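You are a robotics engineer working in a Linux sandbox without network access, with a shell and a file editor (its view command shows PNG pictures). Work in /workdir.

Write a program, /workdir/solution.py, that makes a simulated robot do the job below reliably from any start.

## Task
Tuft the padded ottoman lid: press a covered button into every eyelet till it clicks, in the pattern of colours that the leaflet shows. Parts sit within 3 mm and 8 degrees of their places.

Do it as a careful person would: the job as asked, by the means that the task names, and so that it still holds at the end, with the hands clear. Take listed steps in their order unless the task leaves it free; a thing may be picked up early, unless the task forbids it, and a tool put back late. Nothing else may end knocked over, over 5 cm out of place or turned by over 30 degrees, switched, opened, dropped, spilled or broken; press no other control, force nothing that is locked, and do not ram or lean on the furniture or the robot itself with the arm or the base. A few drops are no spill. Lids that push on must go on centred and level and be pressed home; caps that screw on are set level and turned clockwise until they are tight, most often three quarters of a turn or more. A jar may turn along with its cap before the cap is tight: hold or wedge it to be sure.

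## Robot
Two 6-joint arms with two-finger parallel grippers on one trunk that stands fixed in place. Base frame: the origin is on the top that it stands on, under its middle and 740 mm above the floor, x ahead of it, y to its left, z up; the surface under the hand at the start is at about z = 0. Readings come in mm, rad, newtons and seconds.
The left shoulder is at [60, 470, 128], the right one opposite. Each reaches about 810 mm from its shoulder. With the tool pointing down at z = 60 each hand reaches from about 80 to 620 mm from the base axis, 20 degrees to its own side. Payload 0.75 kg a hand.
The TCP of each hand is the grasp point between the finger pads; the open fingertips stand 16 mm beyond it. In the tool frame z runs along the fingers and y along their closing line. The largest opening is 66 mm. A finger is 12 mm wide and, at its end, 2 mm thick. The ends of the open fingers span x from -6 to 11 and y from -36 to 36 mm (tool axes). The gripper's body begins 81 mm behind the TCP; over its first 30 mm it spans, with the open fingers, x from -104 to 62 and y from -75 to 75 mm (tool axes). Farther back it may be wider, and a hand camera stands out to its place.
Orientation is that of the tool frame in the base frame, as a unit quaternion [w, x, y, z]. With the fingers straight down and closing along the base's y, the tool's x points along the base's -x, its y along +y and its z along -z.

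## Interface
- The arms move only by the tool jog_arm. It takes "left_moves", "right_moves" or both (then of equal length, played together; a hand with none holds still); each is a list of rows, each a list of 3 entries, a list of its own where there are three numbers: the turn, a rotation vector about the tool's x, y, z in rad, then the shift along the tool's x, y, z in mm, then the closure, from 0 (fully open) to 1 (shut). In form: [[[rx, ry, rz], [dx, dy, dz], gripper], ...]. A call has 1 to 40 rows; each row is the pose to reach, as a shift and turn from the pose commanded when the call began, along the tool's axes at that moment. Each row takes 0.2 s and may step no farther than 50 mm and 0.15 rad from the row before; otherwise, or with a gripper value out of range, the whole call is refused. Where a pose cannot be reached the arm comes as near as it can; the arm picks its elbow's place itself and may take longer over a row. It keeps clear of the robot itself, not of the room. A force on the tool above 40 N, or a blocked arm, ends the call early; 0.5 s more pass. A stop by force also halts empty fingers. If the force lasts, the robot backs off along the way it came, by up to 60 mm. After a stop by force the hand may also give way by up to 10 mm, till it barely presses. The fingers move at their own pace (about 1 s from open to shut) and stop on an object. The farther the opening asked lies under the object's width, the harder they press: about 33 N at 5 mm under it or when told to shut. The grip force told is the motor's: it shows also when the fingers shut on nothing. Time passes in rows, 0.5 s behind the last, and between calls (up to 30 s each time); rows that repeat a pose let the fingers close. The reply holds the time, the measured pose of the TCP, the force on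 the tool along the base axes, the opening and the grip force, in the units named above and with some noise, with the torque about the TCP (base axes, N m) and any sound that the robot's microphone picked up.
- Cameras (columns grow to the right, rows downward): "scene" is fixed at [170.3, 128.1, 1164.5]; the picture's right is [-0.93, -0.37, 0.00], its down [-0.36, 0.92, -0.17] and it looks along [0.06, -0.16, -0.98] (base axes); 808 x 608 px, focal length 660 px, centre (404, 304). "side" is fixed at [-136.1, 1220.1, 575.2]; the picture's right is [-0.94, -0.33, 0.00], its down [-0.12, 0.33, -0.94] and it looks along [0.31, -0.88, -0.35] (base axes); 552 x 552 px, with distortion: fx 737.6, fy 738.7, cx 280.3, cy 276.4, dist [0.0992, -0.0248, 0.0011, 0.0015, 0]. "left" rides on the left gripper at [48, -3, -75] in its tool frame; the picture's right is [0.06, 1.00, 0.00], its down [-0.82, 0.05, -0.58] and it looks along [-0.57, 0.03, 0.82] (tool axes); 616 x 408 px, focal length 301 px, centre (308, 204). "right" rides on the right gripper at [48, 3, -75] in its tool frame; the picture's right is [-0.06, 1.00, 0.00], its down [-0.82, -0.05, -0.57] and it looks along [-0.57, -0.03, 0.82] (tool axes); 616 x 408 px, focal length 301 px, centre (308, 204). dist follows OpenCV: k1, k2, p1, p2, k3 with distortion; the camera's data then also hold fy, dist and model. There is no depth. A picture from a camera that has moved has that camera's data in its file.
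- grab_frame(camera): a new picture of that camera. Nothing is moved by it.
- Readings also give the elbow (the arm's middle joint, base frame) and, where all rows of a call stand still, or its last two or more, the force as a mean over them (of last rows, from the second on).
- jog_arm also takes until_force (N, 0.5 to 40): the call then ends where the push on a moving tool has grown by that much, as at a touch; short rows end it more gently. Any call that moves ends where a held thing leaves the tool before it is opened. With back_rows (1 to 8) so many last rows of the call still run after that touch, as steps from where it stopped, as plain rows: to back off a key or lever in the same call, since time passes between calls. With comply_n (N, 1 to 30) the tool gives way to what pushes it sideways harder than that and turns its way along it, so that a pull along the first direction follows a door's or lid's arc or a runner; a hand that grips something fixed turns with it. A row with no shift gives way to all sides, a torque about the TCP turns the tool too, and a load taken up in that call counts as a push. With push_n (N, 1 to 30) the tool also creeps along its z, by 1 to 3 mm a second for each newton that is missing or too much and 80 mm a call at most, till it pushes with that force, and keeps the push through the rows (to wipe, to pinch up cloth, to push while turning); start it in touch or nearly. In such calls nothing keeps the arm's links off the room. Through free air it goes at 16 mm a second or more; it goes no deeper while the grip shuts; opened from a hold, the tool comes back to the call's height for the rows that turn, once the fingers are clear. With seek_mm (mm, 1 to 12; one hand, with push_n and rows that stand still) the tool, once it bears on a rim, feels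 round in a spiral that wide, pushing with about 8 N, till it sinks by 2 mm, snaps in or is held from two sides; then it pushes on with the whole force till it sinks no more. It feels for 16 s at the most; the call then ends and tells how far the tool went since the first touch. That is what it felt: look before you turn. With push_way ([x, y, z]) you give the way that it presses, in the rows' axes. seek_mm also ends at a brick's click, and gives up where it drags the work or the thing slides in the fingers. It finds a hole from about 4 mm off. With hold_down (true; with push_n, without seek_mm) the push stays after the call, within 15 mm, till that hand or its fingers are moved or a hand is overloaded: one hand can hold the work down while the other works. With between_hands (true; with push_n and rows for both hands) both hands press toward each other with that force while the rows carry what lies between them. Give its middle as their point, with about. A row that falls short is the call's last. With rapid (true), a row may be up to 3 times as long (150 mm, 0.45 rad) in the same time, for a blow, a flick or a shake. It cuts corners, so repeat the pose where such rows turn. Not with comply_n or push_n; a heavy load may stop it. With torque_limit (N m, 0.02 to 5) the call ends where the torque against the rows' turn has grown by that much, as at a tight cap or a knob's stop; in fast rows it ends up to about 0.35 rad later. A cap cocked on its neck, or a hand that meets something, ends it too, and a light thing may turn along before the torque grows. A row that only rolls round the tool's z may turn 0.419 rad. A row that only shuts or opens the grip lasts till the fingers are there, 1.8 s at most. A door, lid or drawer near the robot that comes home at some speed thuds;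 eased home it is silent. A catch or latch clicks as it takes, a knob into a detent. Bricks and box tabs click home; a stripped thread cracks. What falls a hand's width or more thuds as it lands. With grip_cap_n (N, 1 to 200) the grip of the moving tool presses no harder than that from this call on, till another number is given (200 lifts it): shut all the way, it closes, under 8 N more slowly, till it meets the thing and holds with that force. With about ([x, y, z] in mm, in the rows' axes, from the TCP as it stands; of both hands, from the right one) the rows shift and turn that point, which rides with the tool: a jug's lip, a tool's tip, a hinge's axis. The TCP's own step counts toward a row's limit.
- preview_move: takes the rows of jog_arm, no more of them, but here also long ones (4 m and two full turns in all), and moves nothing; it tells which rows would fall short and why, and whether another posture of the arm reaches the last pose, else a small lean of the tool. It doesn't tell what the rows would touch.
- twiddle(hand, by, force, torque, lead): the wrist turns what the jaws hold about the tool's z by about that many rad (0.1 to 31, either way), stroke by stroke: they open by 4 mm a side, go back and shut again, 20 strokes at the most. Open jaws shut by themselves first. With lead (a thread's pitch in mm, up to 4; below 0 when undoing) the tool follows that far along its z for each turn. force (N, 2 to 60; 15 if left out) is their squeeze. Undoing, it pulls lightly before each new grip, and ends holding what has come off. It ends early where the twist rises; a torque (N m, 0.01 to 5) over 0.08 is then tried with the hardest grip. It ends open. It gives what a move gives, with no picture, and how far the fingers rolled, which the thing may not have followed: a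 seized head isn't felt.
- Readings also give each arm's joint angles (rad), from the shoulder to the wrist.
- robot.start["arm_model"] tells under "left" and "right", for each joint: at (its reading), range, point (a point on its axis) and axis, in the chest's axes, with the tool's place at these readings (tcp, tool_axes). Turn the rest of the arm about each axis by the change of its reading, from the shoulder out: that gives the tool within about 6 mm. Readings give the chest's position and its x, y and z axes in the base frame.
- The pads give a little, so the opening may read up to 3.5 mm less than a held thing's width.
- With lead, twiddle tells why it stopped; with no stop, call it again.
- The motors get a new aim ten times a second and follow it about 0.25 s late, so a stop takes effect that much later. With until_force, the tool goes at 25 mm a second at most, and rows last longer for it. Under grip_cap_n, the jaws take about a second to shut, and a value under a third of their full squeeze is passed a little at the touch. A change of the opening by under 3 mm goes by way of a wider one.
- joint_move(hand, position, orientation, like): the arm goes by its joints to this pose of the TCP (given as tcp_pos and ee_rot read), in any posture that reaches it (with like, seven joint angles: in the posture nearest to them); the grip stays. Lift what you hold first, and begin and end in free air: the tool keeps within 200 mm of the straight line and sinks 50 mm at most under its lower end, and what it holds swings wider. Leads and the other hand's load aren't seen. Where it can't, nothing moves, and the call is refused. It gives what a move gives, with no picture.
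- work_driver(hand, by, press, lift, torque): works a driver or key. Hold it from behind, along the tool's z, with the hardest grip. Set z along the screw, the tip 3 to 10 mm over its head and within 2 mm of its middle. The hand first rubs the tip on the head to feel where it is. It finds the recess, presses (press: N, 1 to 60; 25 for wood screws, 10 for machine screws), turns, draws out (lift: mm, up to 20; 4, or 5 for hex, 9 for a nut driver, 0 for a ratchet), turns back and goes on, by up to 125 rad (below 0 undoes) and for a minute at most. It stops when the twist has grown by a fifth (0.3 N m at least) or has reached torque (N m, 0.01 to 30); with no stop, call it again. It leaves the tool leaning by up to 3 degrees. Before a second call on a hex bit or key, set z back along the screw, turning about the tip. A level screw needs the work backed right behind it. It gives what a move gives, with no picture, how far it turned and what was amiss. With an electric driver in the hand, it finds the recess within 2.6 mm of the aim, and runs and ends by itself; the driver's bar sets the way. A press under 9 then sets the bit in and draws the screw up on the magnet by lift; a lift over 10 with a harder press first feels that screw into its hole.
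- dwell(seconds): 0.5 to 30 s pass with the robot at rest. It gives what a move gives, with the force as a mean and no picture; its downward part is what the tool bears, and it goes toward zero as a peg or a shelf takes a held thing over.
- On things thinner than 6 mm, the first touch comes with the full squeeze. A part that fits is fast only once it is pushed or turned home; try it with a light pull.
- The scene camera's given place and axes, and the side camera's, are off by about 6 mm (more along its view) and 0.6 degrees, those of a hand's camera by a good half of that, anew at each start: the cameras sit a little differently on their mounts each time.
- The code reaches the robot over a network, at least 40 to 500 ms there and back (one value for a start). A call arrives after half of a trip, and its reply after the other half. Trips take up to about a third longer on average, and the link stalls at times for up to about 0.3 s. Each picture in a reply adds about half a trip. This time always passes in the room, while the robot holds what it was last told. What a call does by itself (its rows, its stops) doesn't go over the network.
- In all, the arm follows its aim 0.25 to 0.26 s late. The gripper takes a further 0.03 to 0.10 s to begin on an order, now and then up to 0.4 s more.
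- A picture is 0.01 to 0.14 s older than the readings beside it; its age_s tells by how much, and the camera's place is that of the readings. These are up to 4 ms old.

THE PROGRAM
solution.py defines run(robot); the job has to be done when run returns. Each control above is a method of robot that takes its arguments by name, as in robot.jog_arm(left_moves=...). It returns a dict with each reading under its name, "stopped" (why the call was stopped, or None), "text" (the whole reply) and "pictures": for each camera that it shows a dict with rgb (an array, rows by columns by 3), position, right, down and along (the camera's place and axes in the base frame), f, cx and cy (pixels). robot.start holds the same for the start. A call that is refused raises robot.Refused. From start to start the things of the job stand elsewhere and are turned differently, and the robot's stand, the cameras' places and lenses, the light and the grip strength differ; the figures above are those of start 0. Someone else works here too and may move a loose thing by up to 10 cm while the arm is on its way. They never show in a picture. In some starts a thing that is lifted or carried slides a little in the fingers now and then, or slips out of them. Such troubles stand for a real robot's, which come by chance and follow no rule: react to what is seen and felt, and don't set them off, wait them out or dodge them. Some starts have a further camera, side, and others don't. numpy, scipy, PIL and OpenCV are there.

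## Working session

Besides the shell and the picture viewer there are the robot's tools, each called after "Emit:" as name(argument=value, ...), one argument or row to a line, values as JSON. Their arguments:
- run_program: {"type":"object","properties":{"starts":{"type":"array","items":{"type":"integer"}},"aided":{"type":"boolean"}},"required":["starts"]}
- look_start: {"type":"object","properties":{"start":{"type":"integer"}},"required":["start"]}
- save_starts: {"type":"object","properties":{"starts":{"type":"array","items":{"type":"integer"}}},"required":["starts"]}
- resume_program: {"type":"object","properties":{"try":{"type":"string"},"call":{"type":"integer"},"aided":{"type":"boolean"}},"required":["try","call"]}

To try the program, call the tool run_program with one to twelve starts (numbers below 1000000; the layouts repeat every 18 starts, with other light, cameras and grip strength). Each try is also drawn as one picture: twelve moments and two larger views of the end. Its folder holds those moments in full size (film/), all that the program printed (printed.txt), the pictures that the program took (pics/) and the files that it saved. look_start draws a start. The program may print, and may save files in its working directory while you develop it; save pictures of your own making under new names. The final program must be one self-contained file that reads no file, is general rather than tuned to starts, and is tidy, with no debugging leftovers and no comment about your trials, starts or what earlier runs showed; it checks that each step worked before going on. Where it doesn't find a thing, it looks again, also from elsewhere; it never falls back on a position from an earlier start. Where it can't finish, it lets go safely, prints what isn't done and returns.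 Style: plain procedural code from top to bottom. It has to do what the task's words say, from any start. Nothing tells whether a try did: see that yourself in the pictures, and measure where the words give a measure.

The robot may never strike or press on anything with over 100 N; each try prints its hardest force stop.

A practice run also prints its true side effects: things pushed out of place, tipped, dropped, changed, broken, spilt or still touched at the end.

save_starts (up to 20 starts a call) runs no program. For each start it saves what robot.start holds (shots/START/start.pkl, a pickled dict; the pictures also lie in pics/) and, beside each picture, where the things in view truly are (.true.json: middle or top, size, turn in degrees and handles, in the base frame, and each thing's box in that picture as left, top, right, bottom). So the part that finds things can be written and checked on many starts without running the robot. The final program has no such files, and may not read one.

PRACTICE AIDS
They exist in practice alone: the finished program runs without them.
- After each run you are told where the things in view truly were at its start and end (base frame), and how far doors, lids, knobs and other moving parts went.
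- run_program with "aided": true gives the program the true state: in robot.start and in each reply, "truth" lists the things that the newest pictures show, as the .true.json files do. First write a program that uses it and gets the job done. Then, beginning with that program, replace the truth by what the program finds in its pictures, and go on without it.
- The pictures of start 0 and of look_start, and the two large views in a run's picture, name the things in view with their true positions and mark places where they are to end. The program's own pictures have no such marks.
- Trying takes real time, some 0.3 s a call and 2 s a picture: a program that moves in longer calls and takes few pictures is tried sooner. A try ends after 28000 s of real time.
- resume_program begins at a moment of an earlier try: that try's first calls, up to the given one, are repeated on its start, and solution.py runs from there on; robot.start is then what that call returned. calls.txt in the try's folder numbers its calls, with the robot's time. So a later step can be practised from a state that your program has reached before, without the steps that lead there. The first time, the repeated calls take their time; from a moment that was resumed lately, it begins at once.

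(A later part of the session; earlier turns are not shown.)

```bash
cd /workdir && ls -la . dev tmp runs && cat build.sh && cat dev/p1_base.py
```

```text
.:
total 108
drwxr-xr-x  8 agent agent  4096 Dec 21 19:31 .
drwxr-xr-x 22 root  root   4096 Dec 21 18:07 ..
-rwxr-xr-x  1 agent agent   291 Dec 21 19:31 build.sh
drwxr-xr-x  2 agent agent  4096 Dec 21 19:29 dev
drwxr-xr-x  2 agent agent  4096 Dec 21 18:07 pics
drwxr-xr-x 27 agent agent  4096 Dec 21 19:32 runs
drwxr-xr-x 20 agent agent  4096 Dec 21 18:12 shots
-rw-r--r--  1 agent agent 70919 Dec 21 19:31 solution.py
drwxr-xr-x  3 agent agent  4096 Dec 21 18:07 start0
drwxr-xr-x  2 agent agent  4096 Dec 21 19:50 tmp

dev:
total 132
drwxr-xr-x 2 agent agent  4096 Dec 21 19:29 .
drwxr-xr-x 8 agent agent  4096 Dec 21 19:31 ..
-rw-r--r-- 1 agent agent   502 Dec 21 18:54 c0.py
-rw-r--r-- 1 agent agent  2228 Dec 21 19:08 c1.py
-rw-r--r-- 1 agent agent  2264 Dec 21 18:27 calib.py
-rw-r--r-- 1 agent agent  1765 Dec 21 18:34 e1.py
-rw-r--r-- 1 agent agent  7208 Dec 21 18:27 explib.py
-rw-r--r-- 1 agent agent  4658 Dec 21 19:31 harness.py
-rw-r--r-- 1 agent agent 20857 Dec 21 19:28 p1_base.py
-rw-r--r-- 1 agent agent 12673 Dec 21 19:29 p2_scene.py
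-rw-r--r-- 1 agent agent  6241 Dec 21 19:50 p3_calib.py
-rw-r--r-- 1 agent agent  2495 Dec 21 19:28 p4_leaflet.py
-rw-r--r-- 1 agent agent  7828 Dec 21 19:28 p5_button.py
-rw-r--r-- 1 agent agent  6383 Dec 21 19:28 p6_plan.py
-rw-r--r-- 1 agent agent  9944 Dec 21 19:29 p7_job.py
-rw-r--r-- 1 agent agent  2873 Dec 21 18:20 pnp.py
-rw-r--r-- 1 agent agent  2249 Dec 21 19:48 tools.py
-rw-r--r-- 1 agent agent  1271 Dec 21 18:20 view.py

runs:
total 108
drwxr-xr-x 27 agent agent 4096 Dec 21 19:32 .
drwxr-xr-x  8 agent agent 4096 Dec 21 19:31 ..
drwxr-xr-x  4 agent agent 4096 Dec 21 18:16 002_start0
drwxr-xr-x  4 agent agent 4096 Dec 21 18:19 003_start0
drwxr-xr-x  4 agent agent 4096 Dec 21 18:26 004_start1
drwxr-xr-x  4 agent agent 4096 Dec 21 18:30 005_start0
drwxr-xr-x  4 agent agent 4096 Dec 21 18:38 006_start0
drwxr-xr-x  4 agent agent 4096 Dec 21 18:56 007_start0
drwxr-xr-x  4 agent agent 4096 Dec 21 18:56 007_start1
drwxr-xr-x  4 agent agent 4096 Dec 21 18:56 007_start2
drwxr-xr-x  4 agent agent 4096 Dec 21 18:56 007_start3
drwxr-xr-x  4 agent agent 4096 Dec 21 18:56 007_start4
drwxr-xr-x  4 agent agent 4096 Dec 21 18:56 007_start5
drwxr-xr-x  4 agent agent 4096 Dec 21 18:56 007_start6
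drwxr-xr-x  4 agent agent 4096 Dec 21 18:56 007_start7
drwxr-xr-x  4 agent agent 4096 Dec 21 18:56 007_start8
drwxr-xr-x  4 agent agent 4096 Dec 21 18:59 008_start10
drwxr-xr-x  4 agent agent 4096 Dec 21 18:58 008_start11
drwxr-xr-x  4 agent agent 4096 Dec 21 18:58 008_start12
drwxr-xr-x  4 agent agent 4096 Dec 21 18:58 008_start13
drwxr-xr-x  4 agent agent 4096 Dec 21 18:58 008_start14
drwxr-xr-x  4 agent agent 4096 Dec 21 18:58 008_start15
drwxr-xr-x  4 agent agent 4096 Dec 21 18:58 008_start16
drwxr-xr-x  4 agent agent 4096 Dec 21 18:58 008_start17
drwxr-xr-x  4 agent agent 4096 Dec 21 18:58 008_start9
drwxr-xr-x  4 agent agent 4096 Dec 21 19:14 009_start0
drwxr-xr-x  4 agent agent 4096 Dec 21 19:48 010_start3

tmp:
total 5960
drwxr-xr-x 2 agent agent    4096 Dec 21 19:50 .
drwxr-xr-x 8 agent agent    4096 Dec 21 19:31 ..
-rw-r--r-- 1 agent agent    1447 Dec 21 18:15 an1.py
-rw-r--r-- 1 agent agent     382 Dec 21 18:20 an2.py
-rw-r--r-- 1 agent agent    1732 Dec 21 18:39 an3.py
-rw-r--r-- 1 agent agent     942 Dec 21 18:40 an4.py
-rw-r--r-- 1 agent agent    1417 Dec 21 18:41 an5.py
-rw-r--r-- 1 agent agent     774 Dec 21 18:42 an6.py
-rw-r--r-- 1 agent agent   13139 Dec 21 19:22 cal_009_start0.pkl
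-rw-r--r-- 1 agent agent  767601 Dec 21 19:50 m0.png
-rw-r--r-- 1 agent agent  602028 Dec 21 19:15 m1.png
-rw-r--r-- 1 agent agent 4580275 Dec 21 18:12 m2.png
-rw-r--r-- 1 agent agent    1249 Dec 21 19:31 o1.txt
-rw-r--r-- 1 agent agent    1315 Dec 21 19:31 o2.txt
-rw-r--r-- 1 agent agent    1235 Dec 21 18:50 t1.py
-rw-r--r-- 1 agent agent     623 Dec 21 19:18 t10.py
-rw-r--r-- 1 agent agent    2099 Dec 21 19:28 t11.py
-rw-r--r-- 1 agent agent    2193 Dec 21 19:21 t12.py
-rw-r--r-- 1 agent agent    1323 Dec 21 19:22 t13.py
-rw-r--r-- 1 agent agent    2111 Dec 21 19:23 t14.py
-rw-r--r-- 1 agent agent     524 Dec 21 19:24 t15.py
-rw-r--r-- 1 agent agent     829 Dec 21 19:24 t16.py
-rw-r--r-- 1 agent agent    1188 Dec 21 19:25 t17.py
-rw-r--r-- 1 agent agent    2203 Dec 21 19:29 t18.py
-rw-r--r-- 1 agent agent     992 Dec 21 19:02 t2.py
-rw-r--r-- 1 agent agent    2370 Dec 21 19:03 t3.py
-rw-r--r-- 1 agent agent     665 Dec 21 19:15 t4.py
-rw-r--r-- 1 agent agent    1157 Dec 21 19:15 t5.py
-rw-r--r-- 1 agent agent    1185 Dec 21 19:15 t6.py
-rw-r--r-- 1 agent agent    1253 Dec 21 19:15 t7.py
-rw-r--r-- 1 agent agent     373 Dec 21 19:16 t8.py
-rw-r--r-- 1 agent agent     502 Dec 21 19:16 t9.py
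-rw-r--r-- 1 agent agent    1057 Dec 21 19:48 v1.py
-rw-r--r-- 1 agent agent    1287 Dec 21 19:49 v2.py
-rw-r--r-- 1 agent agent    1310 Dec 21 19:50 v3.py
-rw-r--r-- 1 agent agent     709 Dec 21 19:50 v4.py
#!/bin/bash
cd /workdir
if [ "$1" = final ]; then cat dev/p[1-7]_*.py | grep -v '^ *debug(' > solution.py; else cat dev/p[1-7]_*.py dev/harness.py > solution.py; fi
python3 -m pyflakes solution.py 2>/dev/null; python3 -c "import ast;ast.parse(open('solution.py').read())"; wc -l solution.py
"""Tufts the ottoman lid: a covered button goes into every eyelet, as the leaflet shows.

Lengths are in mm and angles in rad. A button's pose is the middle of its head's rim and
its axis, which points from the head to the tip of the stem.
"""
import itertools
from types import SimpleNamespace

import cv2
import numpy as np
from scipy.ndimage import map_coordinates
from scipy.optimize import least_squares, linear_sum_assignment, minimize
from scipy.spatial.transform import Rotation

DEG = np.pi / 180
UP = np.array([0.0, 0.0, 1.0])

# The robot.
SHOULDER = np.array([60.0, 470.0, 128.0])
UPPER_ARM, FOREARM, WRIST_TO_TCP, ARM_KINK = 305.9, 300.0, 199.75, 0.1958
JOINT_MIN = np.array([-2.9, -1.7, 0.55, -2.0, 0.35, -2.95])
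JOINT_MAX = np.array([2.9, 1.18, 2.98, 2.0, 2.14, 2.95])
FULL_GAP = 66.0
FINGER_CORNERS = np.array([(8.3, side * FULL_GAP / 2, 15.0) for side in (-1, 1)])
CAMERA_PLACE = {"left": [48.0, -3.0, -75.0], "right": [48.0, 3.0, -75.0]}
CAMERA_TURN = {"left": [-28.08, -26.45, 83.6], "right": [-26.85, -28.5, 90.22]}
# Upright cylinders (x, y, radius, top) round the trunk and the feet of the arms.
ROBOT_POSTS = [(0, 0, 52, 55), (-5, 0, 28, 2000)] + [
    (60, y, radius, top) for y in (-470, 470) for radius, top in ((105, 15), (64, 80), (58, 195))]

# The parts.
LID_SIZE, BOARD_SIZE, PADDING_SIZE = (234.0, 424.0, 50.0), (234.0, 424.0, 20.0), (212.0, 402.0, 50.0)
EYELET_Z, EYELET_RADIUS = 42.5, 9.0
EYELETS = np.array([(x, y, EYELET_Z) for x in (-60, 0, 60)
                    for y in ((-120, -40, 40, 120) if x else (-160, -80, 0, 80, 160))])
CLOTH = np.array([(x, y, LID_SIZE[2]) for x in (-60, 0, 60)
                  for y in ((-160, -80, 0, 80, 160) if x else (-120, -40, 40, 120))])
BLOCK_SIZE = (215.0, 100.0, 22.0)
LEAFLET_WIDTH, LEAFLET_DEPTH, LEAFLET_HEIGHT, LEAFLET_LEAN = 420.0, 193.0, 265.0, 28 * DEG
HEAD_RADIUS, STEM_RADIUS, UNDERSIDE, STEM_TIP = 13.0, 3.0, 5.7, 21.7


# ---------------------------------------------------------------- geometry

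def length(v):
    return np.linalg.norm(v, axis=-1)


def unit(v):
    return v / np.maximum(length(v), 1e-9)[..., None]


def angle(a, b):
    return np.arccos(np.clip(np.sum(unit(a) * unit(b), -1), -1, 1))


def turn(vector):
    return Rotation.from_rotvec(vector).as_matrix()


def rot_y(a):
    c, s, o = np.cos(a), np.sin(a), np.zeros(np.shape(a))
    return np.stack([c, o, s, o, o + 1, o, -s, o, c], -1).reshape(o.shape + (3, 3))


def rot_z(a):
    c, s, o = np.cos(a), np.sin(a), np.zeros(np.shape(a))
    return np.stack([c, -s, o, s, c, o, o, o, o + 1], -1).reshape(o.shape + (3, 3))


def grid(*values):
    """Every combination of the values, as one flat array for each."""
    return [g.ravel() for g in np.meshgrid(*values, indexing="ij")]


def frame(axis):
    """Axes whose third is the given one and whose second is level."""
    level = unit(np.cross(UP, axis) + [0, 1e-6, 0])
    return np.stack([np.cross(level, axis), level, axis], -1)


def tilted(tilt, yaw):
    """The direction that lies by `tilt` from straight down toward the yaw."""
    return np.stack([np.sin(tilt) * np.cos(yaw), np.sin(tilt) * np.sin(yaw), -np.cos(tilt) + 0 * yaw], -1)


def tool_axes(heading, lean):
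    """The tool pointing down, then leaning so that the fingers point toward the heading."""
    return rot_z(heading) @ rot_y(np.pi - lean)


def placed(points, pose):
    """Points of a thing that stands on the table at pose (x, y, yaw)."""
    return points @ rot_z(pose[2]).T + [pose[0], pose[1], 0.0]


def seen_from(points, pose):
    return (points - np.array([pose[0], pose[1], 0.0])) @ rot_z(pose[2])


# ---------------------------------------------------------------- the arms' kinematics

def new_arm(name):
    sign = -1.0 if name == "left" else 1.0
    return SimpleNamespace(
        name=name, sign=sign, shoulder=SHOULDER * [1, -sign, 1], q=None, aim=None,
        trim=np.zeros(6), gap=FULL_GAP, asked_gap=FULL_GAP, held=None, errors=np.zeros(21),
        tint=np.zeros(3), eye_axes=turn(np.array(CAMERA_TURN[name]) * DEG))


def forward(arm, q):
    """TCP, tool axes and elbow as the motors would tell them at joint angles q."""
    swing = rot_z(arm.sign * q[..., 0])
    elbow = arm.shoulder + UPPER_ARM * (swing @ rot_y(q[..., 1] + ARM_KINK))[..., 2]
    fore = swing @ rot_y(q[..., 1] + q[..., 2])
    axes = fore @ rot_z(arm.sign * q[..., 3]) @ rot_y(q[..., 4]) @ rot_z(arm.sign * q[..., 5])
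    return elbow + FOREARM * fore[..., 2] + WRIST_TO_TCP * axes[..., 2], axes, elbow


def inverse(arm, tcp, axes):
    """Joint angles for a pose, elbow up; the arm lies straight where it is out of reach."""
    wrist = tcp - WRIST_TO_TCP * axes[..., 2] - arm.shoulder
    swing = np.arctan2(wrist[..., 1], wrist[..., 0])
    bend = np.arccos(np.clip((length(wrist) ** 2 - UPPER_ARM ** 2 - FOREARM ** 2)
                             / (2 * UPPER_ARM * FOREARM), -1, 1))
    upper = (np.arctan2(length(wrist[..., :2]), wrist[..., 2])
             - np.arctan2(FOREARM * np.sin(bend), UPPER_ARM + FOREARM * np.cos(bend)))
    rest = np.swapaxes(rot_z(swing) @ rot_y(upper + bend), -1, -2) @ axes
    return np.stack([arm.sign * swing, upper - ARM_KINK, bend + ARM_KINK,
                     arm.sign * np.arctan2(rest[..., 1, 2], rest[..., 0, 2]),
                     np.arccos(np.clip(rest[..., 2, 2], -1, 1)),
                     arm.sign * np.arctan2(rest[..., 2, 1], -rest[..., 2, 0])], -1)


def weight_lever(q):
    """How the hand's height changes with each joint, which is the load of its weight."""
    pitch = q[..., 1] + q[..., 2]
    cp, sp, c3, s3, c4, s4 = (f(a) for a in (pitch, q[..., 3], q[..., 4])
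                              for f in (np.cos, np.sin))
    elbow = -FOREARM * sp - 70 * (sp * c4 + cp * c3 * s4)
    shoulder = elbow - UPPER_ARM * np.sin(q[..., 1] + ARM_KINK)
    return np.stack([0 * cp, shoulder, elbow, 70 * sp * s3 * s4,
                     -70 * (cp * s4 + sp * c3 * c4), 0 * cp], -1) / 400


def joint_errors(errors, q):
    """The errors of an arm are 6 joint offsets, 6 sags, foot shift, camera turn and shift."""
    return errors[:6] + errors[6:12] * weight_lever(q)


def true_pose(arm, q, errors=None):
    """TCP, tool axes and elbow where they truly are when the motors tell q."""
    errors = arm.errors if errors is None else errors
    tcp, axes, elbow = forward(arm, q + joint_errors(errors, q))
    return tcp + errors[12:15], axes, elbow + errors[12:15]


def joints_for(arm, tcp, axes):
    """What the motors must tell for the tool truly to be at a pose."""
    q = inverse(arm, tcp - arm.errors[12:15], axes)
    return q - joint_errors(arm.errors, q - joint_errors(arm.errors, q))


def strain(q):
    """A cost that rises near the joints' limits and is infinite beyond them."""
    spare = np.minimum(q - JOINT_MIN, JOINT_MAX - q)
    cost = np.sum(np.clip(1 - spare / 0.3, 0, 1) ** 2, -1) + 0.3 * q[..., 3] ** 2
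    return np.where(spare.min(-1) < 0, np.inf, cost + 0.05 * q[..., 5] ** 2)


def bearing(arm, point):
    return np.arctan2(point[1] - arm.shoulder[1], point[0] - arm.shoulder[0])


# ---------------------------------------------------------------- keeping clear

def hand_spheres(gap):
    """The gripper as spheres (x, y, z, radius) in the tool frame, margins included."""
    spheres = []
    for z in (16, 9, 2, -6, -16, -28, -40, -55, -70):
        back = np.interp(z, (-70, -40, 6, 16), (-20, -24, -8, -6))
        front = np.interp(z, (-70, -40, 6, 16), (20, 30, 11, 6))
        thick = np.interp(z, (-70, -50, -30, -5, 16), (29, 29, 24, 12, 2))
        margin = np.interp(z, (-40, 16), (5, 0))
        outline = ((back, 0), (front, 0), (back, thick), (front, thick), (0, thick))
        spheres += [(x, side * (gap / 2 + y), z, margin) for side in (-1, 1) for x, y in outline]
    spheres += [(x * (1.6 if abs(y) < 30 else 1), y, z, 7)
                for x in (-22, 22) for y in range(-78, 79, 26) for z in (-72, -102)]
    spheres += [(53, 0, -83, 19), (-65, 0, -100, 25)]
    spheres += [(x, y, z, 7) for x, z in ((-100, -95), (-108, -138)) for y in (-22, 0, 22)]
    return np.array(spheres + [(0, 0, z, 42) for z in (-120, -160, -200)], float)


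def wedge(pose, faces):
    """A convex solid from its faces (normal, a point on it), standing at the pose."""
    normals = np.array([normal for normal, _ in faces], float) @ rot_z(pose[2]).T
    return normals, np.sum(normals * placed(np.array([p for _, p in faces], float), pose), 1)


def box(pose, size):
    sides = np.array([(1, 0, 0), (-1, 0, 0), (0, 1, 0), (0, -1, 0), (0, 0, 1)])
    return wedge(pose, [(n, n * size * [0.5, 0.5, 1]) for n in sides])


def obstacles(job, but=None):
    """The solids and upright cylinders that stand on the table, without the button `but`."""
    if job.lid is None:
        return [], ROBOT_POSTS
    half = LEAFLET_WIDTH / 2
    solids = [box(job.lid, BOARD_SIZE), box(job.lid, PADDING_SIZE)]
    solids += [box(pose, BLOCK_SIZE) for pose in job.blocks]
    solids += [box(pose, size) for pose, size in job.clutter]
    solids.append(wedge(job.leaflet, [
        ((-np.cos(LEAFLET_LEAN), 0, np.sin(LEAFLET_LEAN)), (-4, 0, 0)),
        ((0, 1, 0), (0, half + 3, 0)), ((0, -1, 0), (0, -half - 3, 0)),
        ((1, 0, 0), (LEAFLET_DEPTH, 0, 0)), (UP, (0, 0, LEAFLET_HEIGHT + 5))]))
    posts = ROBOT_POSTS + [(*b.centre[:2], HEAD_RADIUS + 2, b.centre[2] + 10)
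                           for b in job.loose if b is not but]
    posts += [(*p[:2], HEAD_RADIUS, EYELET_Z + 12) for p in placed(EYELETS, job.lid)[job.seated]]
    return solids, posts


def room_at(points, things):
    """How far points are from the nearest obstacle; the table itself is not counted."""
    solids, posts = things
    x, y, z = np.moveaxis(points, -1, 0)
    room = np.full(x.shape, np.inf)
    for normals, offsets in solids:
        beyond = np.tensordot(normals, points, (1, -1)).T - offsets
        room = np.minimum(room, beyond.T.max(0))
    for px, py, radius, top in posts:
        room = np.minimum(room, np.maximum(np.hypot(x - px, y - py) - radius, z - top))
    return room


def arm_spheres(arm, q, gap, load=None):
    """Middles and radii of the spheres that cover hand, forearm and load."""
    spheres = hand_spheres(gap)
    if load is not None:
        spheres = np.vstack([spheres, (*load.centre, HEAD_RADIUS + 1),
                             (*(load.centre + STEM_TIP * load.axis), STEM_RADIUS)])
    tcp, axes, elbow = true_pose(arm, q)
    wrist = tcp - WRIST_TO_TCP * axes[..., 2]
    forearm = np.stack([wrist + part * (elbow - wrist) for part in (0.2, 0.4, 0.6, 0.8)], -2)
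    hand = tcp[..., None, :] + spheres[:, :3] @ np.swapaxes(axes, -1, -2)
    return np.concatenate([hand, forearm], -2), np.r_[spheres[:, 3], [45] * 4]


def clearance(arm, q, things, gap, load=None):
    """For each posture, the least room that hand, forearm and load have round them."""
    points, radii = arm_spheres(arm, q, gap, load)
    return (np.minimum(room_at(points, things), points[..., 2]) - radii).min(-1)


def pose_cost(arm, q, things, gap, least, ample, load=None):
    """Strain and tightness of postures; infinite with less room than `least`."""
    cost = strain(q)
    fit = np.isfinite(cost)
    if fit.any():
        room = clearance(arm, q[fit], things, gap, load)
        tight = np.clip((ample - room) / (ample - least), 0, 1)
        cost[fit] += np.where(room < least, np.inf, 3 * tight ** 2)
    return cost


# ---------------------------------------------------------------- moving

def read_pose(reply, arm):
    w, x, y, z = reply[arm.name + "_ee_rot"]
    return np.array(reply[arm.name + "_tcp_pos"], float), Rotation.from_quat([x, y, z, w]).as_matrix()


def take_readings(job, reply):
    for arm in job.arms:
        arm.q = inverse(arm, *read_pose(reply, arm))
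        arm.gap = reply[arm.name + "_finger_gap"]
    job.clicked |= "snap" in reply["text"]


def rows_for(arm, path):
    """jog_arm's rows for a path of joint angles, from the pose last commanded."""
    tcp, axes, _ = forward(arm, np.array(path))
    turns = Rotation.from_matrix(arm.aim[1].T @ axes).as_rotvec()
    shifts = (tcp - arm.aim[0]) @ arm.aim[1]
    closure = float(np.clip(1 - arm.asked_gap / FULL_GAP, 0, 1))
    return [[t.tolist(), s.tolist(), closure] for t, s in zip(turns, shifts)]


def play(job, arm, path, **guard):
    """Sends a path in as few calls as can be; tells whether it ran to its end."""
    while True:
        rows = rows_for(arm, path[:40])
        rows = list(itertools.takewhile(lambda row: length(row[0]) < 2.0, rows))
        before = arm.aim[0]
        reply = job.robot.jog_arm(**{arm.name + "_moves": rows}, **guard)
        take_readings(job, reply)
        arm.aim, path = forward(arm, path[len(rows) - 1])[:2], path[len(rows):]
        if "on the row's line" in reply["text"]:
            way = unit(arm.aim[0] - before)
            arm.aim = before + way * (way @ (read_pose(reply, arm)[0] - before)), arm.aim[1]
        elif reply["stopped"] or "out of reach" in reply["text"]:
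            arm.aim = read_pose(reply, arm)
        elif path:
            continue
        else:
            return True
        job.aim_lost.add(arm.name)
        return False


def leg(arm, start, end, pace):
    """Joint angles from after `start` up to `end`, the TCP going `pace` mm a row at most."""
    tcp, axes, _ = forward(arm, np.linspace(start, end, 9))
    turns = Rotation.from_matrix(np.swapaxes(axes[:-1], 1, 2) @ axes[1:]).magnitude()
    rows = max(8 * length(np.diff(tcp, axis=0)).max() / pace, 8 * turns.max() / 0.115,
               np.abs(end - start).max() / 0.13, 1)
    return list(np.linspace(start, end, int(np.ceil(rows)) + 1)[1:])


def lead(q, travel):
    """How far the command must lie beyond q for the soft joints to come to rest there."""
    lever = weight_lever(q)
    friction = np.array([0.002, 0.012 * abs(lever[1]), 0.006, 0.003, 0.004, 0.003])
    return [0, 0.0145, 0.012, 0, 0.005, 0] * lever + friction * np.clip(travel / 0.004, -1, 1)


def move(job, arm, stops, pace=44.0, **guard):
    """Takes the arm through the postures `stops`, first taking up the slack of each leg."""
    path = [inverse(arm, *arm.aim)]
    for last, q in zip([arm.q] + stops, stops):
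        path += leg(arm, path[-1], last + lead(last, q - last) + arm.trim, 40.0)
        path += leg(arm, path[-1], q + lead(q, q - last) + arm.trim, pace)
    return play(job, arm, path[1:], **guard)


def settle(job, arm, q, within):
    """Goes to a posture nearby in free air and corrects until the TCP is within so many mm."""
    for _ in range(4):
        if not move(job, arm, [q], 10.0):
            return False
        arm.trim = np.clip(arm.trim + 0.8 * (q - arm.q), -0.02, 0.02)
        if length(forward(arm, arm.q)[0] - forward(arm, q)[0]) < within:
            break
    return True


def shifted(arm, q, shift):
    tcp, axes, _ = true_pose(arm, q)
    return joints_for(arm, tcp + shift, axes)


def descend(job, arm, q, pace, force):
    """Goes down to a posture until something pushes back; gives the height that is left."""
    for _ in range(2):
        top = true_pose(arm, arm.q)[0][2]
        arrived = move(job, arm, [q], pace, until_force=force)
        height = true_pose(arm, arm.q)[0][2]
        if arrived or top - height > 3:
            break
    return height - true_pose(arm, q)[0][2]


def rise(job, arm, height, way=UP):
    return move(job, arm, [shifted(arm, arm.q, height * way)], 12.0)


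def set_gap(job, arm, gap):
    arm.asked_gap = gap
    return play(job, arm, [inverse(arm, *arm.aim)])


def ways_out(arm, q):
    """The posture itself, and postures above it and drawn back toward the shoulder."""
    tcp, axes, _ = true_pose(arm, q)
    rise, back = grid((0, 45, 100, 190), (0, 70, 160))
    inward = unit((arm.shoulder - tcp) * [1, 1, 0])
    out = joints_for(arm, tcp + np.outer(rise, UP) + np.outer(back, inward), axes[None].repeat(12, 0))
    return [q] + list(out[1:][np.isfinite(strain(out[1:]))])


def route(job, arm, goal):
    """The shortest list of postures that takes the arm to the goal clear of everything."""
    things, gap = obstacles(job), max(arm.gap, arm.asked_gap)
    ends = np.array([arm.q, goal])
    end_room = clearance(arm, ends, things, gap, arm.held)
    options = [[arm.q, a, b, goal] for a in ways_out(arm, arm.q) for b in ways_out(arm, goal)]
    options.sort(key=lambda stops: length(np.diff(true_pose(arm, np.array(stops))[0], axis=0)).sum())
    best, best_spare = None, -np.inf
    for stops in options:
        path = np.array([q for a, b in zip(stops, stops[1:]) for q in leg(arm, a, b, 22)])
        along = np.cumsum(length(np.diff(true_pose(arm, np.vstack([arm.q, path]))[0], axis=0)))
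        wanted = np.minimum(end_room[0] + 0.2 * along, end_room[1] + 0.2 * (along[-1] - along))
        spare = (clearance(arm, path, things, gap, arm.held) - np.minimum(wanted - 5, 30)).min()
        if spare > best_spare:
            best, best_spare = stops, spare
        if spare >= 0:
            break
    return [b for a, b in zip(best, best[1:]) if a is not b] if best_spare > -12 else None


def travel(job, arm, goal, gap=None):
    """Takes the arm to a posture by a clear route; tells whether it got there."""
    arm.asked_gap = arm.asked_gap if gap is None else gap
    stops = route(job, arm, goal)
    if stops is None:
        return False
    arm.trim = np.zeros(6)
    if not move(job, arm, stops) or np.abs(arm.q - goal).max() > 0.06:
        return False
    arm.trim = np.clip(0.8 * (goal - arm.q), -0.012, 0.012)
    return True


def park(job, arm):
    """Takes the arm out to its own side, high up, where it hides nothing."""
    tcp = arm.shoulder + [110, -arm.sign * 225, 205]
    axes = tool_axes(bearing(arm, tcp), 0.0)
    goal = inverse(arm, tcp, axes)
    if np.abs(arm.q - goal).max() > 0.1 and not travel(job, arm, goal, None if arm.held else FULL_GAP):
        return False
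    if arm.name in job.aim_lost:
        x, y, z, w = Rotation.from_matrix(axes).as_quat().tolist()
        take_readings(job, job.robot.joint_move(hand=arm.name, position=tcp.tolist(),
                                                orientation=[w, x, y, z]))
        arm.aim = tcp, axes
        job.aim_lost.remove(arm.name)
    return True


# ---------------------------------------------------------------- cameras

def mount(arm, errors):
    """The hand camera's place and axes in the tool frame."""
    return CAMERA_PLACE[arm.name] + errors[18:21], turn(errors[15:18]) @ arm.eye_axes


def hand_camera(arm, view, errors=None):
    """The view with the place and axes that the camera truly had."""
    errors = arm.errors if errors is None else errors
    tcp, axes, _ = true_pose(arm, view.q, errors)
    eye, eye_axes = mount(arm, errors)
    return SimpleNamespace(**{**vars(view), "place": tcp + axes @ eye, "axes": axes @ eye_axes})


def take_picture(job, name):
    picture = job.robot.grab_frame(camera=name)["pictures"][name]
    left, _, right = np.linalg.svd(np.array([picture[k] for k in ("right", "down", "along")]).T)
    return SimpleNamespace(rgb=np.asarray(picture["rgb"], np.float32), f=picture["f"],
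                           middle=np.array([picture["cx"], picture["cy"]]),
                           place=np.array(picture["position"], float), axes=left @ right)


def hand_picture(job, arm):
    view = take_picture(job, arm.name)
    view.q, view.tint = arm.q, arm.tint
    return hand_camera(arm, view)


def project(view, points):
    local = (points - view.place) @ view.axes
    return local[..., :2] / np.maximum(local[..., 2:], 1.0) * view.f + view.middle


def rays(view, pixels):
    flat = (pixels - view.middle) / view.f
    return unit(np.concatenate([flat, np.ones_like(flat[..., :1])], -1) @ view.axes.T)


def at_height(view, pixels, z):
    ray = rays(view, pixels)
    return view.place + ray * (z - view.place[2]) / np.minimum(ray[..., 2:], -1e-3)


def viewpoints(job, arm, target, distance, above=20 * DEG):
    """Postures that show the target from a distance, that far above the picture's middle."""
    heading, lean = grid(np.arange(-165, 166, 15) * DEG, np.arange(-30, 56, 5) * DEG)
    axes = tool_axes(heading + bearing(arm, target), lean)
    eye, eye_axes = mount(arm, arm.errors)
    sight = eye_axes @ [0, -np.sin(above), np.cos(above)]
    q = joints_for(arm, target - axes @ (eye + distance * sight), axes)
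    cost = pose_cost(arm, q, obstacles(job), FULL_GAP, 22, 45)
    return SimpleNamespace(q=q, cost=cost, heading=heading, lean=lean, sight=axes @ sight)


def view_from(job, arm, options, dislike):
    """Goes to the best of the viewpoints and takes a picture; None if there is none."""
    cost = options.cost + dislike
    best = np.argmin(cost)
    if not np.isfinite(cost[best]) or not travel(job, arm, options.q[best], FULL_GAP):
        return None
    return hand_picture(job, arm)
```

```bash
cd /workdir && cat dev/p2_scene.py
```

```text
# ---------------------------------------------------------------- the view from above

CELL = 2.0
MAP_X, MAP_Y = np.meshgrid(np.arange(720, 0, -CELL), np.arange(680, -680, -CELL), indexing="ij")
MAP_Z = 22.0


def sample(picture, pixels):
    """A one-channel picture's values at pixels (column, row)."""
    return map_coordinates(picture, [pixels[..., 1], pixels[..., 0]], order=1, mode="nearest")


def colours_at(picture, pixels):
    return np.stack([sample(picture[..., k], pixels) for k in range(3)], -1)


def map_points(z):
    return np.stack([MAP_X, MAP_Y, np.full(MAP_X.shape, z)], -1)


def map_cells(view, points):
    """The cells (column, row) of the map in which the scene camera shows the points."""
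    flat = points + (view.place - points) * (MAP_Z - points[..., 2:]) / (view.place[2] - points[..., 2:])
    return np.stack([MAP_Y[0, 0] - flat[..., 1], MAP_X[0, 0] - flat[..., 0]], -1) / CELL


def map_point(view, cell, z):
    """The point at height z that a cell of the map shows."""
    flat = np.array([MAP_X[0, 0] - cell[1] * CELL, MAP_Y[0, 0] - cell[0] * CELL, MAP_Z])
    return flat + (view.place - flat) * (z - MAP_Z) / (view.place[2] - MAP_Z)


def top_map(view):
    """The picture as a map of the table, in log colours, and which cells it covers."""
    pixels = project(view, map_points(MAP_Z)).astype(np.float32)
    rgb = cv2.remap(view.rgb, pixels, None, cv2.INTER_LINEAR, borderMode=cv2.BORDER_REPLICATE)
    covered = np.all((pixels > 1) & (pixels < np.array(view.rgb.shape[1::-1]) - 2), -1)
    return np.log(rgb + 4), covered


def blur(picture, sigma):
    return cv2.GaussianBlur(picture.astype(np.float32), (0, 0), sigma)


def tints(logs):
    """Redness, blueness and lightness of log colours."""
    return logs[..., 0] - logs[..., 1], logs[..., 2] - logs[..., 1], logs[..., 1]


def best_pose(view, picture, points, weights, middle, reach, step):
    """The pose of a thing at which the map's values at its points, weighted, are highest."""
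    step = np.array([step, step, step / length(points[:, :2]).max()])
    for _ in range(4):
        x, y = grid(*(m + np.arange(-r, r + s / 2, s) for m, r, s in zip(middle[:2], reach, step)))
        shifts = np.stack([x, y, 0 * x], -1)[:, None]
        yaws = middle[2] + np.arange(-reach[2], reach[2] + step[2] / 2, step[2])
        scores = np.array([sample(picture, map_cells(view, points @ rot_z(yaw).T + shifts)) @ weights
                           for yaw in yaws])
        i, j = np.unravel_index(scores.argmax(), scores.shape)
        middle, reach, step = np.array([x[j], y[j], yaws[i]]), step * 1.2, step * 0.4
    return middle, scores[i, j]


def spots(logs):
    """How much each cell differs from its surroundings, as eyelets and buttons do."""
    return length(blur(logs, 4.5 / CELL) - blur(logs, 13 / CELL))


def find_lid(view, logs):
    """The lid's pose, from its lattice of spots with plain cloth between them."""
    weights = np.r_[np.full(len(EYELETS), 1 / len(EYELETS)), np.full(len(CLOTH), -1 / len(CLOTH))]
    pose, score = best_pose(view, np.tanh(spots(logs) / 0.35), np.vstack([EYELETS, CLOTH]), weights,
                            (360, 0, 0), (180, 240, 35 * DEG), 7.0)
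    return pose if score > 0.2 else None


def woodiness(logs):
    """About 0.11 on the bare table, in glare too, and near 0 on paper and cloth."""
    redness, blueness, _ = tints(logs)
    return redness + 0.45 * np.minimum(blueness, 0.15)


def find_leaflet(view, logs, lid):
    """The middle of the leaflet's foot and its yaw, from its outline against the wood."""
    half = LEAFLET_WIDTH / 2
    outline = [(y, 0, 0, 1) for y in np.linspace(-half + 8, half - 8, 18)]
    outline += [(side * half, up, -side, 0) for side in (-1, 1) for up in np.linspace(8, 150, 9)]
    points = np.array([on_leaflet(y + dy * d, up + dup * d)
                       for y, up, dy, dup in outline for d in (5, -5)])
    paper = blur(np.clip((0.11 - woodiness(logs)) / 0.09, 0, 1), 2 / CELL)
    paper += 0.3 * blur(tints(logs)[2], 2 / CELL)
    pose, score = best_pose(view, paper, points, np.tile([1, -1], len(outline)) / len(outline),
                            (lid[0] + 230, 0, 0), (115, 240, 16 * DEG), 6.0)
    return pose if score > 0.2 else None


def on_leaflet(y, up):
    """A point of the leaflet's face, from the middle of its foot."""
    return np.array([up * np.sin(LEAFLET_LEAN), y, up * np.cos(LEAFLET_LEAN)])


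def blobs(mask, least):
    """Outlines of a mask's patches that are at least so many mm thick."""
    size = int(least / CELL) | 1
    mask = cv2.morphologyEx(mask.astype(np.uint8), cv2.MORPH_OPEN, np.ones((size, size), np.uint8))
    return cv2.findContours(mask, cv2.RETR_EXTERNAL, cv2.CHAIN_APPROX_NONE)[0]


def find_blocks(view, logs):
    """The poses of the blocks of pale wood."""
    _, blueness, light = tints(blur(logs, 0.7))
    lighter = light - np.median(light)
    pale = (lighter > 0.15) & (blueness < np.interp(lighter, (0.3, 0.6), (-0.12, -0.045)))
    blocks = []
    for outline in blobs(cv2.morphologyEx(pale.astype(np.uint8), cv2.MORPH_CLOSE, np.ones((3, 3))), 14):
        corners = np.array([map_point(view, c, BLOCK_SIZE[2] - 4)
                            for c in cv2.boxPoints(cv2.minAreaRect(outline))])
        long, short = sorted(np.diff(corners[:3], axis=0), key=length, reverse=True)
        if abs(length(long) - BLOCK_SIZE[0]) < 25 and abs(length(short) - BLOCK_SIZE[1]) < 25:
            blocks.append(np.r_[corners.mean(0)[:2], np.arctan2(long[1], long[0])])
    return blocks


def cover(view, points, grow):
    """The cells of the map that a convex thing with these corners hides."""
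    mask = np.zeros(MAP_X.shape, np.uint8)
    hull = cv2.convexHull(np.round(map_cells(view, points)).astype(np.int32))
    cv2.fillConvexPoly(mask, hull, 1)
    cv2.polylines(mask, [hull], True, 1, max(1, int(2 * grow / CELL)))
    return mask > 0


def box_corners(pose, size):
    return placed(np.array(list(itertools.product((-0.5, 0.5), (-0.5, 0.5), (0, 1)))) * size, pose)


def robot_cover(job, view):
    hidden = cover(view, np.array([(0, 0, 0), (0, 0, 60.0)]), 56)
    for arm in job.arms:
        foot, elbow = arm.shoulder * [1, 1, 0], true_pose(arm, arm.q)[2]
        hidden |= cover(view, foot[None], 102) | cover(view, np.array([foot, arm.shoulder]), 70)
        hidden |= cover(view, np.array([arm.shoulder, elbow]), 55)
        hidden |= cover(view, np.vstack([arm_spheres(arm, arm.q, arm.gap)[0], elbow]), 45)
    return hidden


def find_clutter(view, logs, unknown, lid):
    """Boxes (pose, size) round whatever else stands about; big things count as tall."""
    logs = blur(logs, 1.5)
    redness, blueness, _ = tints(logs)
    other = ((woodiness(logs) < 0.05) & (blueness < 0.09)) | (redness < -0.2) | (blueness < -0.25)
    joined = cv2.morphologyEx((other & unknown).astype(np.uint8), cv2.MORPH_CLOSE, np.ones((9, 9)))
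    boxes = []
    for outline in blobs(joined, 14):
        x, y, w, h = cv2.boundingRect(outline)
        size = np.array([h * CELL, w * CELL, 25.0])
        middle = map_point(view, (x + w / 2, y + h / 2), 8.0)
        if size.max() > 55:
            behind = np.array([0, 100.0, 0])
            middle, size = middle + np.sign(middle[1] - lid[1]) * behind / 2, size + behind + [0, 0, 245]
        boxes.append(((*middle[:2], 0.0), size))
    return boxes


def colour_marks(logs, surroundings):
    """For each colour of button, a measure that is about 1 higher on it than round it."""
    redness, blueness, light = tints(logs)
    neutral = np.clip(1 - np.maximum(redness - 0.02, -0.1 - redness) / 0.08, 0, 1) \
        * np.clip(1 - np.maximum(-blueness, blueness - 0.15) / 0.08, 0, 1)
    return {"red": np.clip((redness - 0.1) / 0.45, 0, 1.2) * (blueness > -0.25),
            "blue": np.clip((blueness - 0.05) / 0.3, 0, 1.2) * (redness > -0.45),
            "white": np.maximum(neutral * (0.5 + 1.5 * (light - blur(light, surroundings))), 0)}


def round_about(picture, radius, count, share):
    """For each cell, a quantile of the values on a circle round it."""
    turns = np.arange(count) * 2 * np.pi / count
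    steps = np.round(np.c_[np.cos(turns), np.sin(turns)] * radius / CELL).astype(int)
    return np.sort([np.roll(picture, step, (0, 1)) for step in steps], 0)[int(share * count)]


def find_buttons(job, view, marks, open_ground):
    """Whatever looks like a button, the likeliest first."""
    found = []
    supports = [box(job.lid, PADDING_SIZE)] + [box(pose, BLOCK_SIZE) for pose in job.blocks], []
    for colour, mark in marks.items():
        mark = blur(mark, 0.8)
        around = round_about(mark, 18, 16, 0.7)
        score = blur(round_about(mark, 6, 8, 0.3) - around, 1.2) * open_ground
        peaks = (score > 0.2) & (score == cv2.dilate(score, np.ones((9, 9))))
        for row, column in np.argwhere(peaks):
            ray = [map_point(view, (column, row), z) for z in (57.0, 28.0, 22.0)]
            under = [room_at(point - 12 * UP, supports) < 0 for point in ray[:2]]
            found.append(SimpleNamespace(colour=colour, score=score[row, column], axis=-UP,
                                         centre=ray[(under + [True]).index(True)]))
    found.sort(key=lambda b: -b.score)
    return [b for k, b in enumerate(found)
            if all(length(b.centre - other.centre) > 17 for other in found[:k])]


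def likeliest(job, buttons):
    """As many of the likeliest buttons of each colour as are still to be used."""
    ruled_out = np.array([*placed(EYELETS, job.lid)[job.seated], *job.empty_places]).reshape(-1, 3)
    buttons = [b for b in buttons if np.all(length((ruled_out - b.centre)[:, :2]) > 14)]
    if job.pattern is None:
        return buttons[:len(EYELETS)]
    wanted = [colour for colour, seated in zip(job.pattern, job.seated) if not seated]
    return [b for k, b in enumerate(buttons)
            if sum(other.colour == b.colour for other in buttons[:k]) < wanted.count(b.colour)]


def survey(job):
    """Finds lid, leaflet, blocks, buttons and clutter in a new picture from above."""
    view = take_picture(job, "scene")
    if job.scene is not None:
        view.place, view.axes = job.scene
    logs, covered = top_map(view)
    lid = find_lid(view, logs)
    if lid is None:
        return None
    logs -= np.median(logs[cover(view, box_corners(lid, (150, 340, 45)), 0)], 0)
    leaflet = find_leaflet(view, logs, lid)
    if leaflet is None:
        return None
    if job.lid is None or length(placed(EYELETS, lid) - placed(EYELETS, job.lid)).max() > 5:
        job.lid = lid
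    job.leaflet, job.blocks = leaflet, find_blocks(view, logs)

    face = np.array([on_leaflet(side * LEAFLET_WIDTH / 2, up) for side in (-1, 1) for up in (0, 330)])
    face = placed(face, leaflet)
    ground = covered & ~robot_cover(job, view) & ~cover(view, face, 0)
    unknown = ground & ~cover(view, np.vstack([face, face * [1, 1, 0]]), 25)
    for pose, size in [(lid, LID_SIZE)] + [(pose, BLOCK_SIZE) for pose in job.blocks]:
        unknown &= ~cover(view, box_corners(pose, size), 8)
    job.loose = []
    rim = cover(view, box_corners(lid, LID_SIZE - np.array([0, 0, 20])), 1) \
        & ~cover(view, box_corners(lid, (200, 390, 50))[1::2], 0)
    marks = colour_marks(logs, 20 / CELL)
    marks["white"] *= ~rim
    buttons = find_buttons(job, view, marks, ground & (np.abs(MAP_Y) < 620) & (MAP_X < 690))
    for button in buttons:
        unknown &= ~cover(view, button.centre[None], 20 * (button.score > 0.45))
    job.clutter = find_clutter(view, logs, unknown, lid)
    tall = [box(pose, size) for pose, size in job.clutter if size[2] > 50], []
    job.loose = likeliest(job, [b for b in buttons if room_at(b.centre, tall) > 5])
    return view


def true_scene_camera(job, view, seen_lid):
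    """Corrects the scene camera's pose so that it shows the eyelets where the hands do."""
    spot = spots(top_map(view)[0])
    rows, columns = grid(np.arange(-4, 5), np.arange(-4, 5))
    pixels = []
    for cell in map_cells(view, placed(EYELETS, seen_lid)):
        near = cell + np.c_[columns, rows]
        weights = np.maximum(sample(spot, near) - 0.5 * sample(spot, near).max(), 0)
        pixels.append(project(view, map_point(view, weights @ near / weights.sum(), EYELET_Z)))

    def moved(x):
        return SimpleNamespace(f=view.f, middle=view.middle, place=view.place + x[:3] * [5, 5, 10],
                               axes=turn(x[3:] * 0.008) @ view.axes)

    fit = least_squares(lambda x: np.r_[(project(moved(x), placed(EYELETS, job.lid))
                                         - pixels).ravel() / 0.3, x], np.zeros(6), loss="soft_l1")
    job.scene = moved(fit.x).place, moved(fit.x).axes
```

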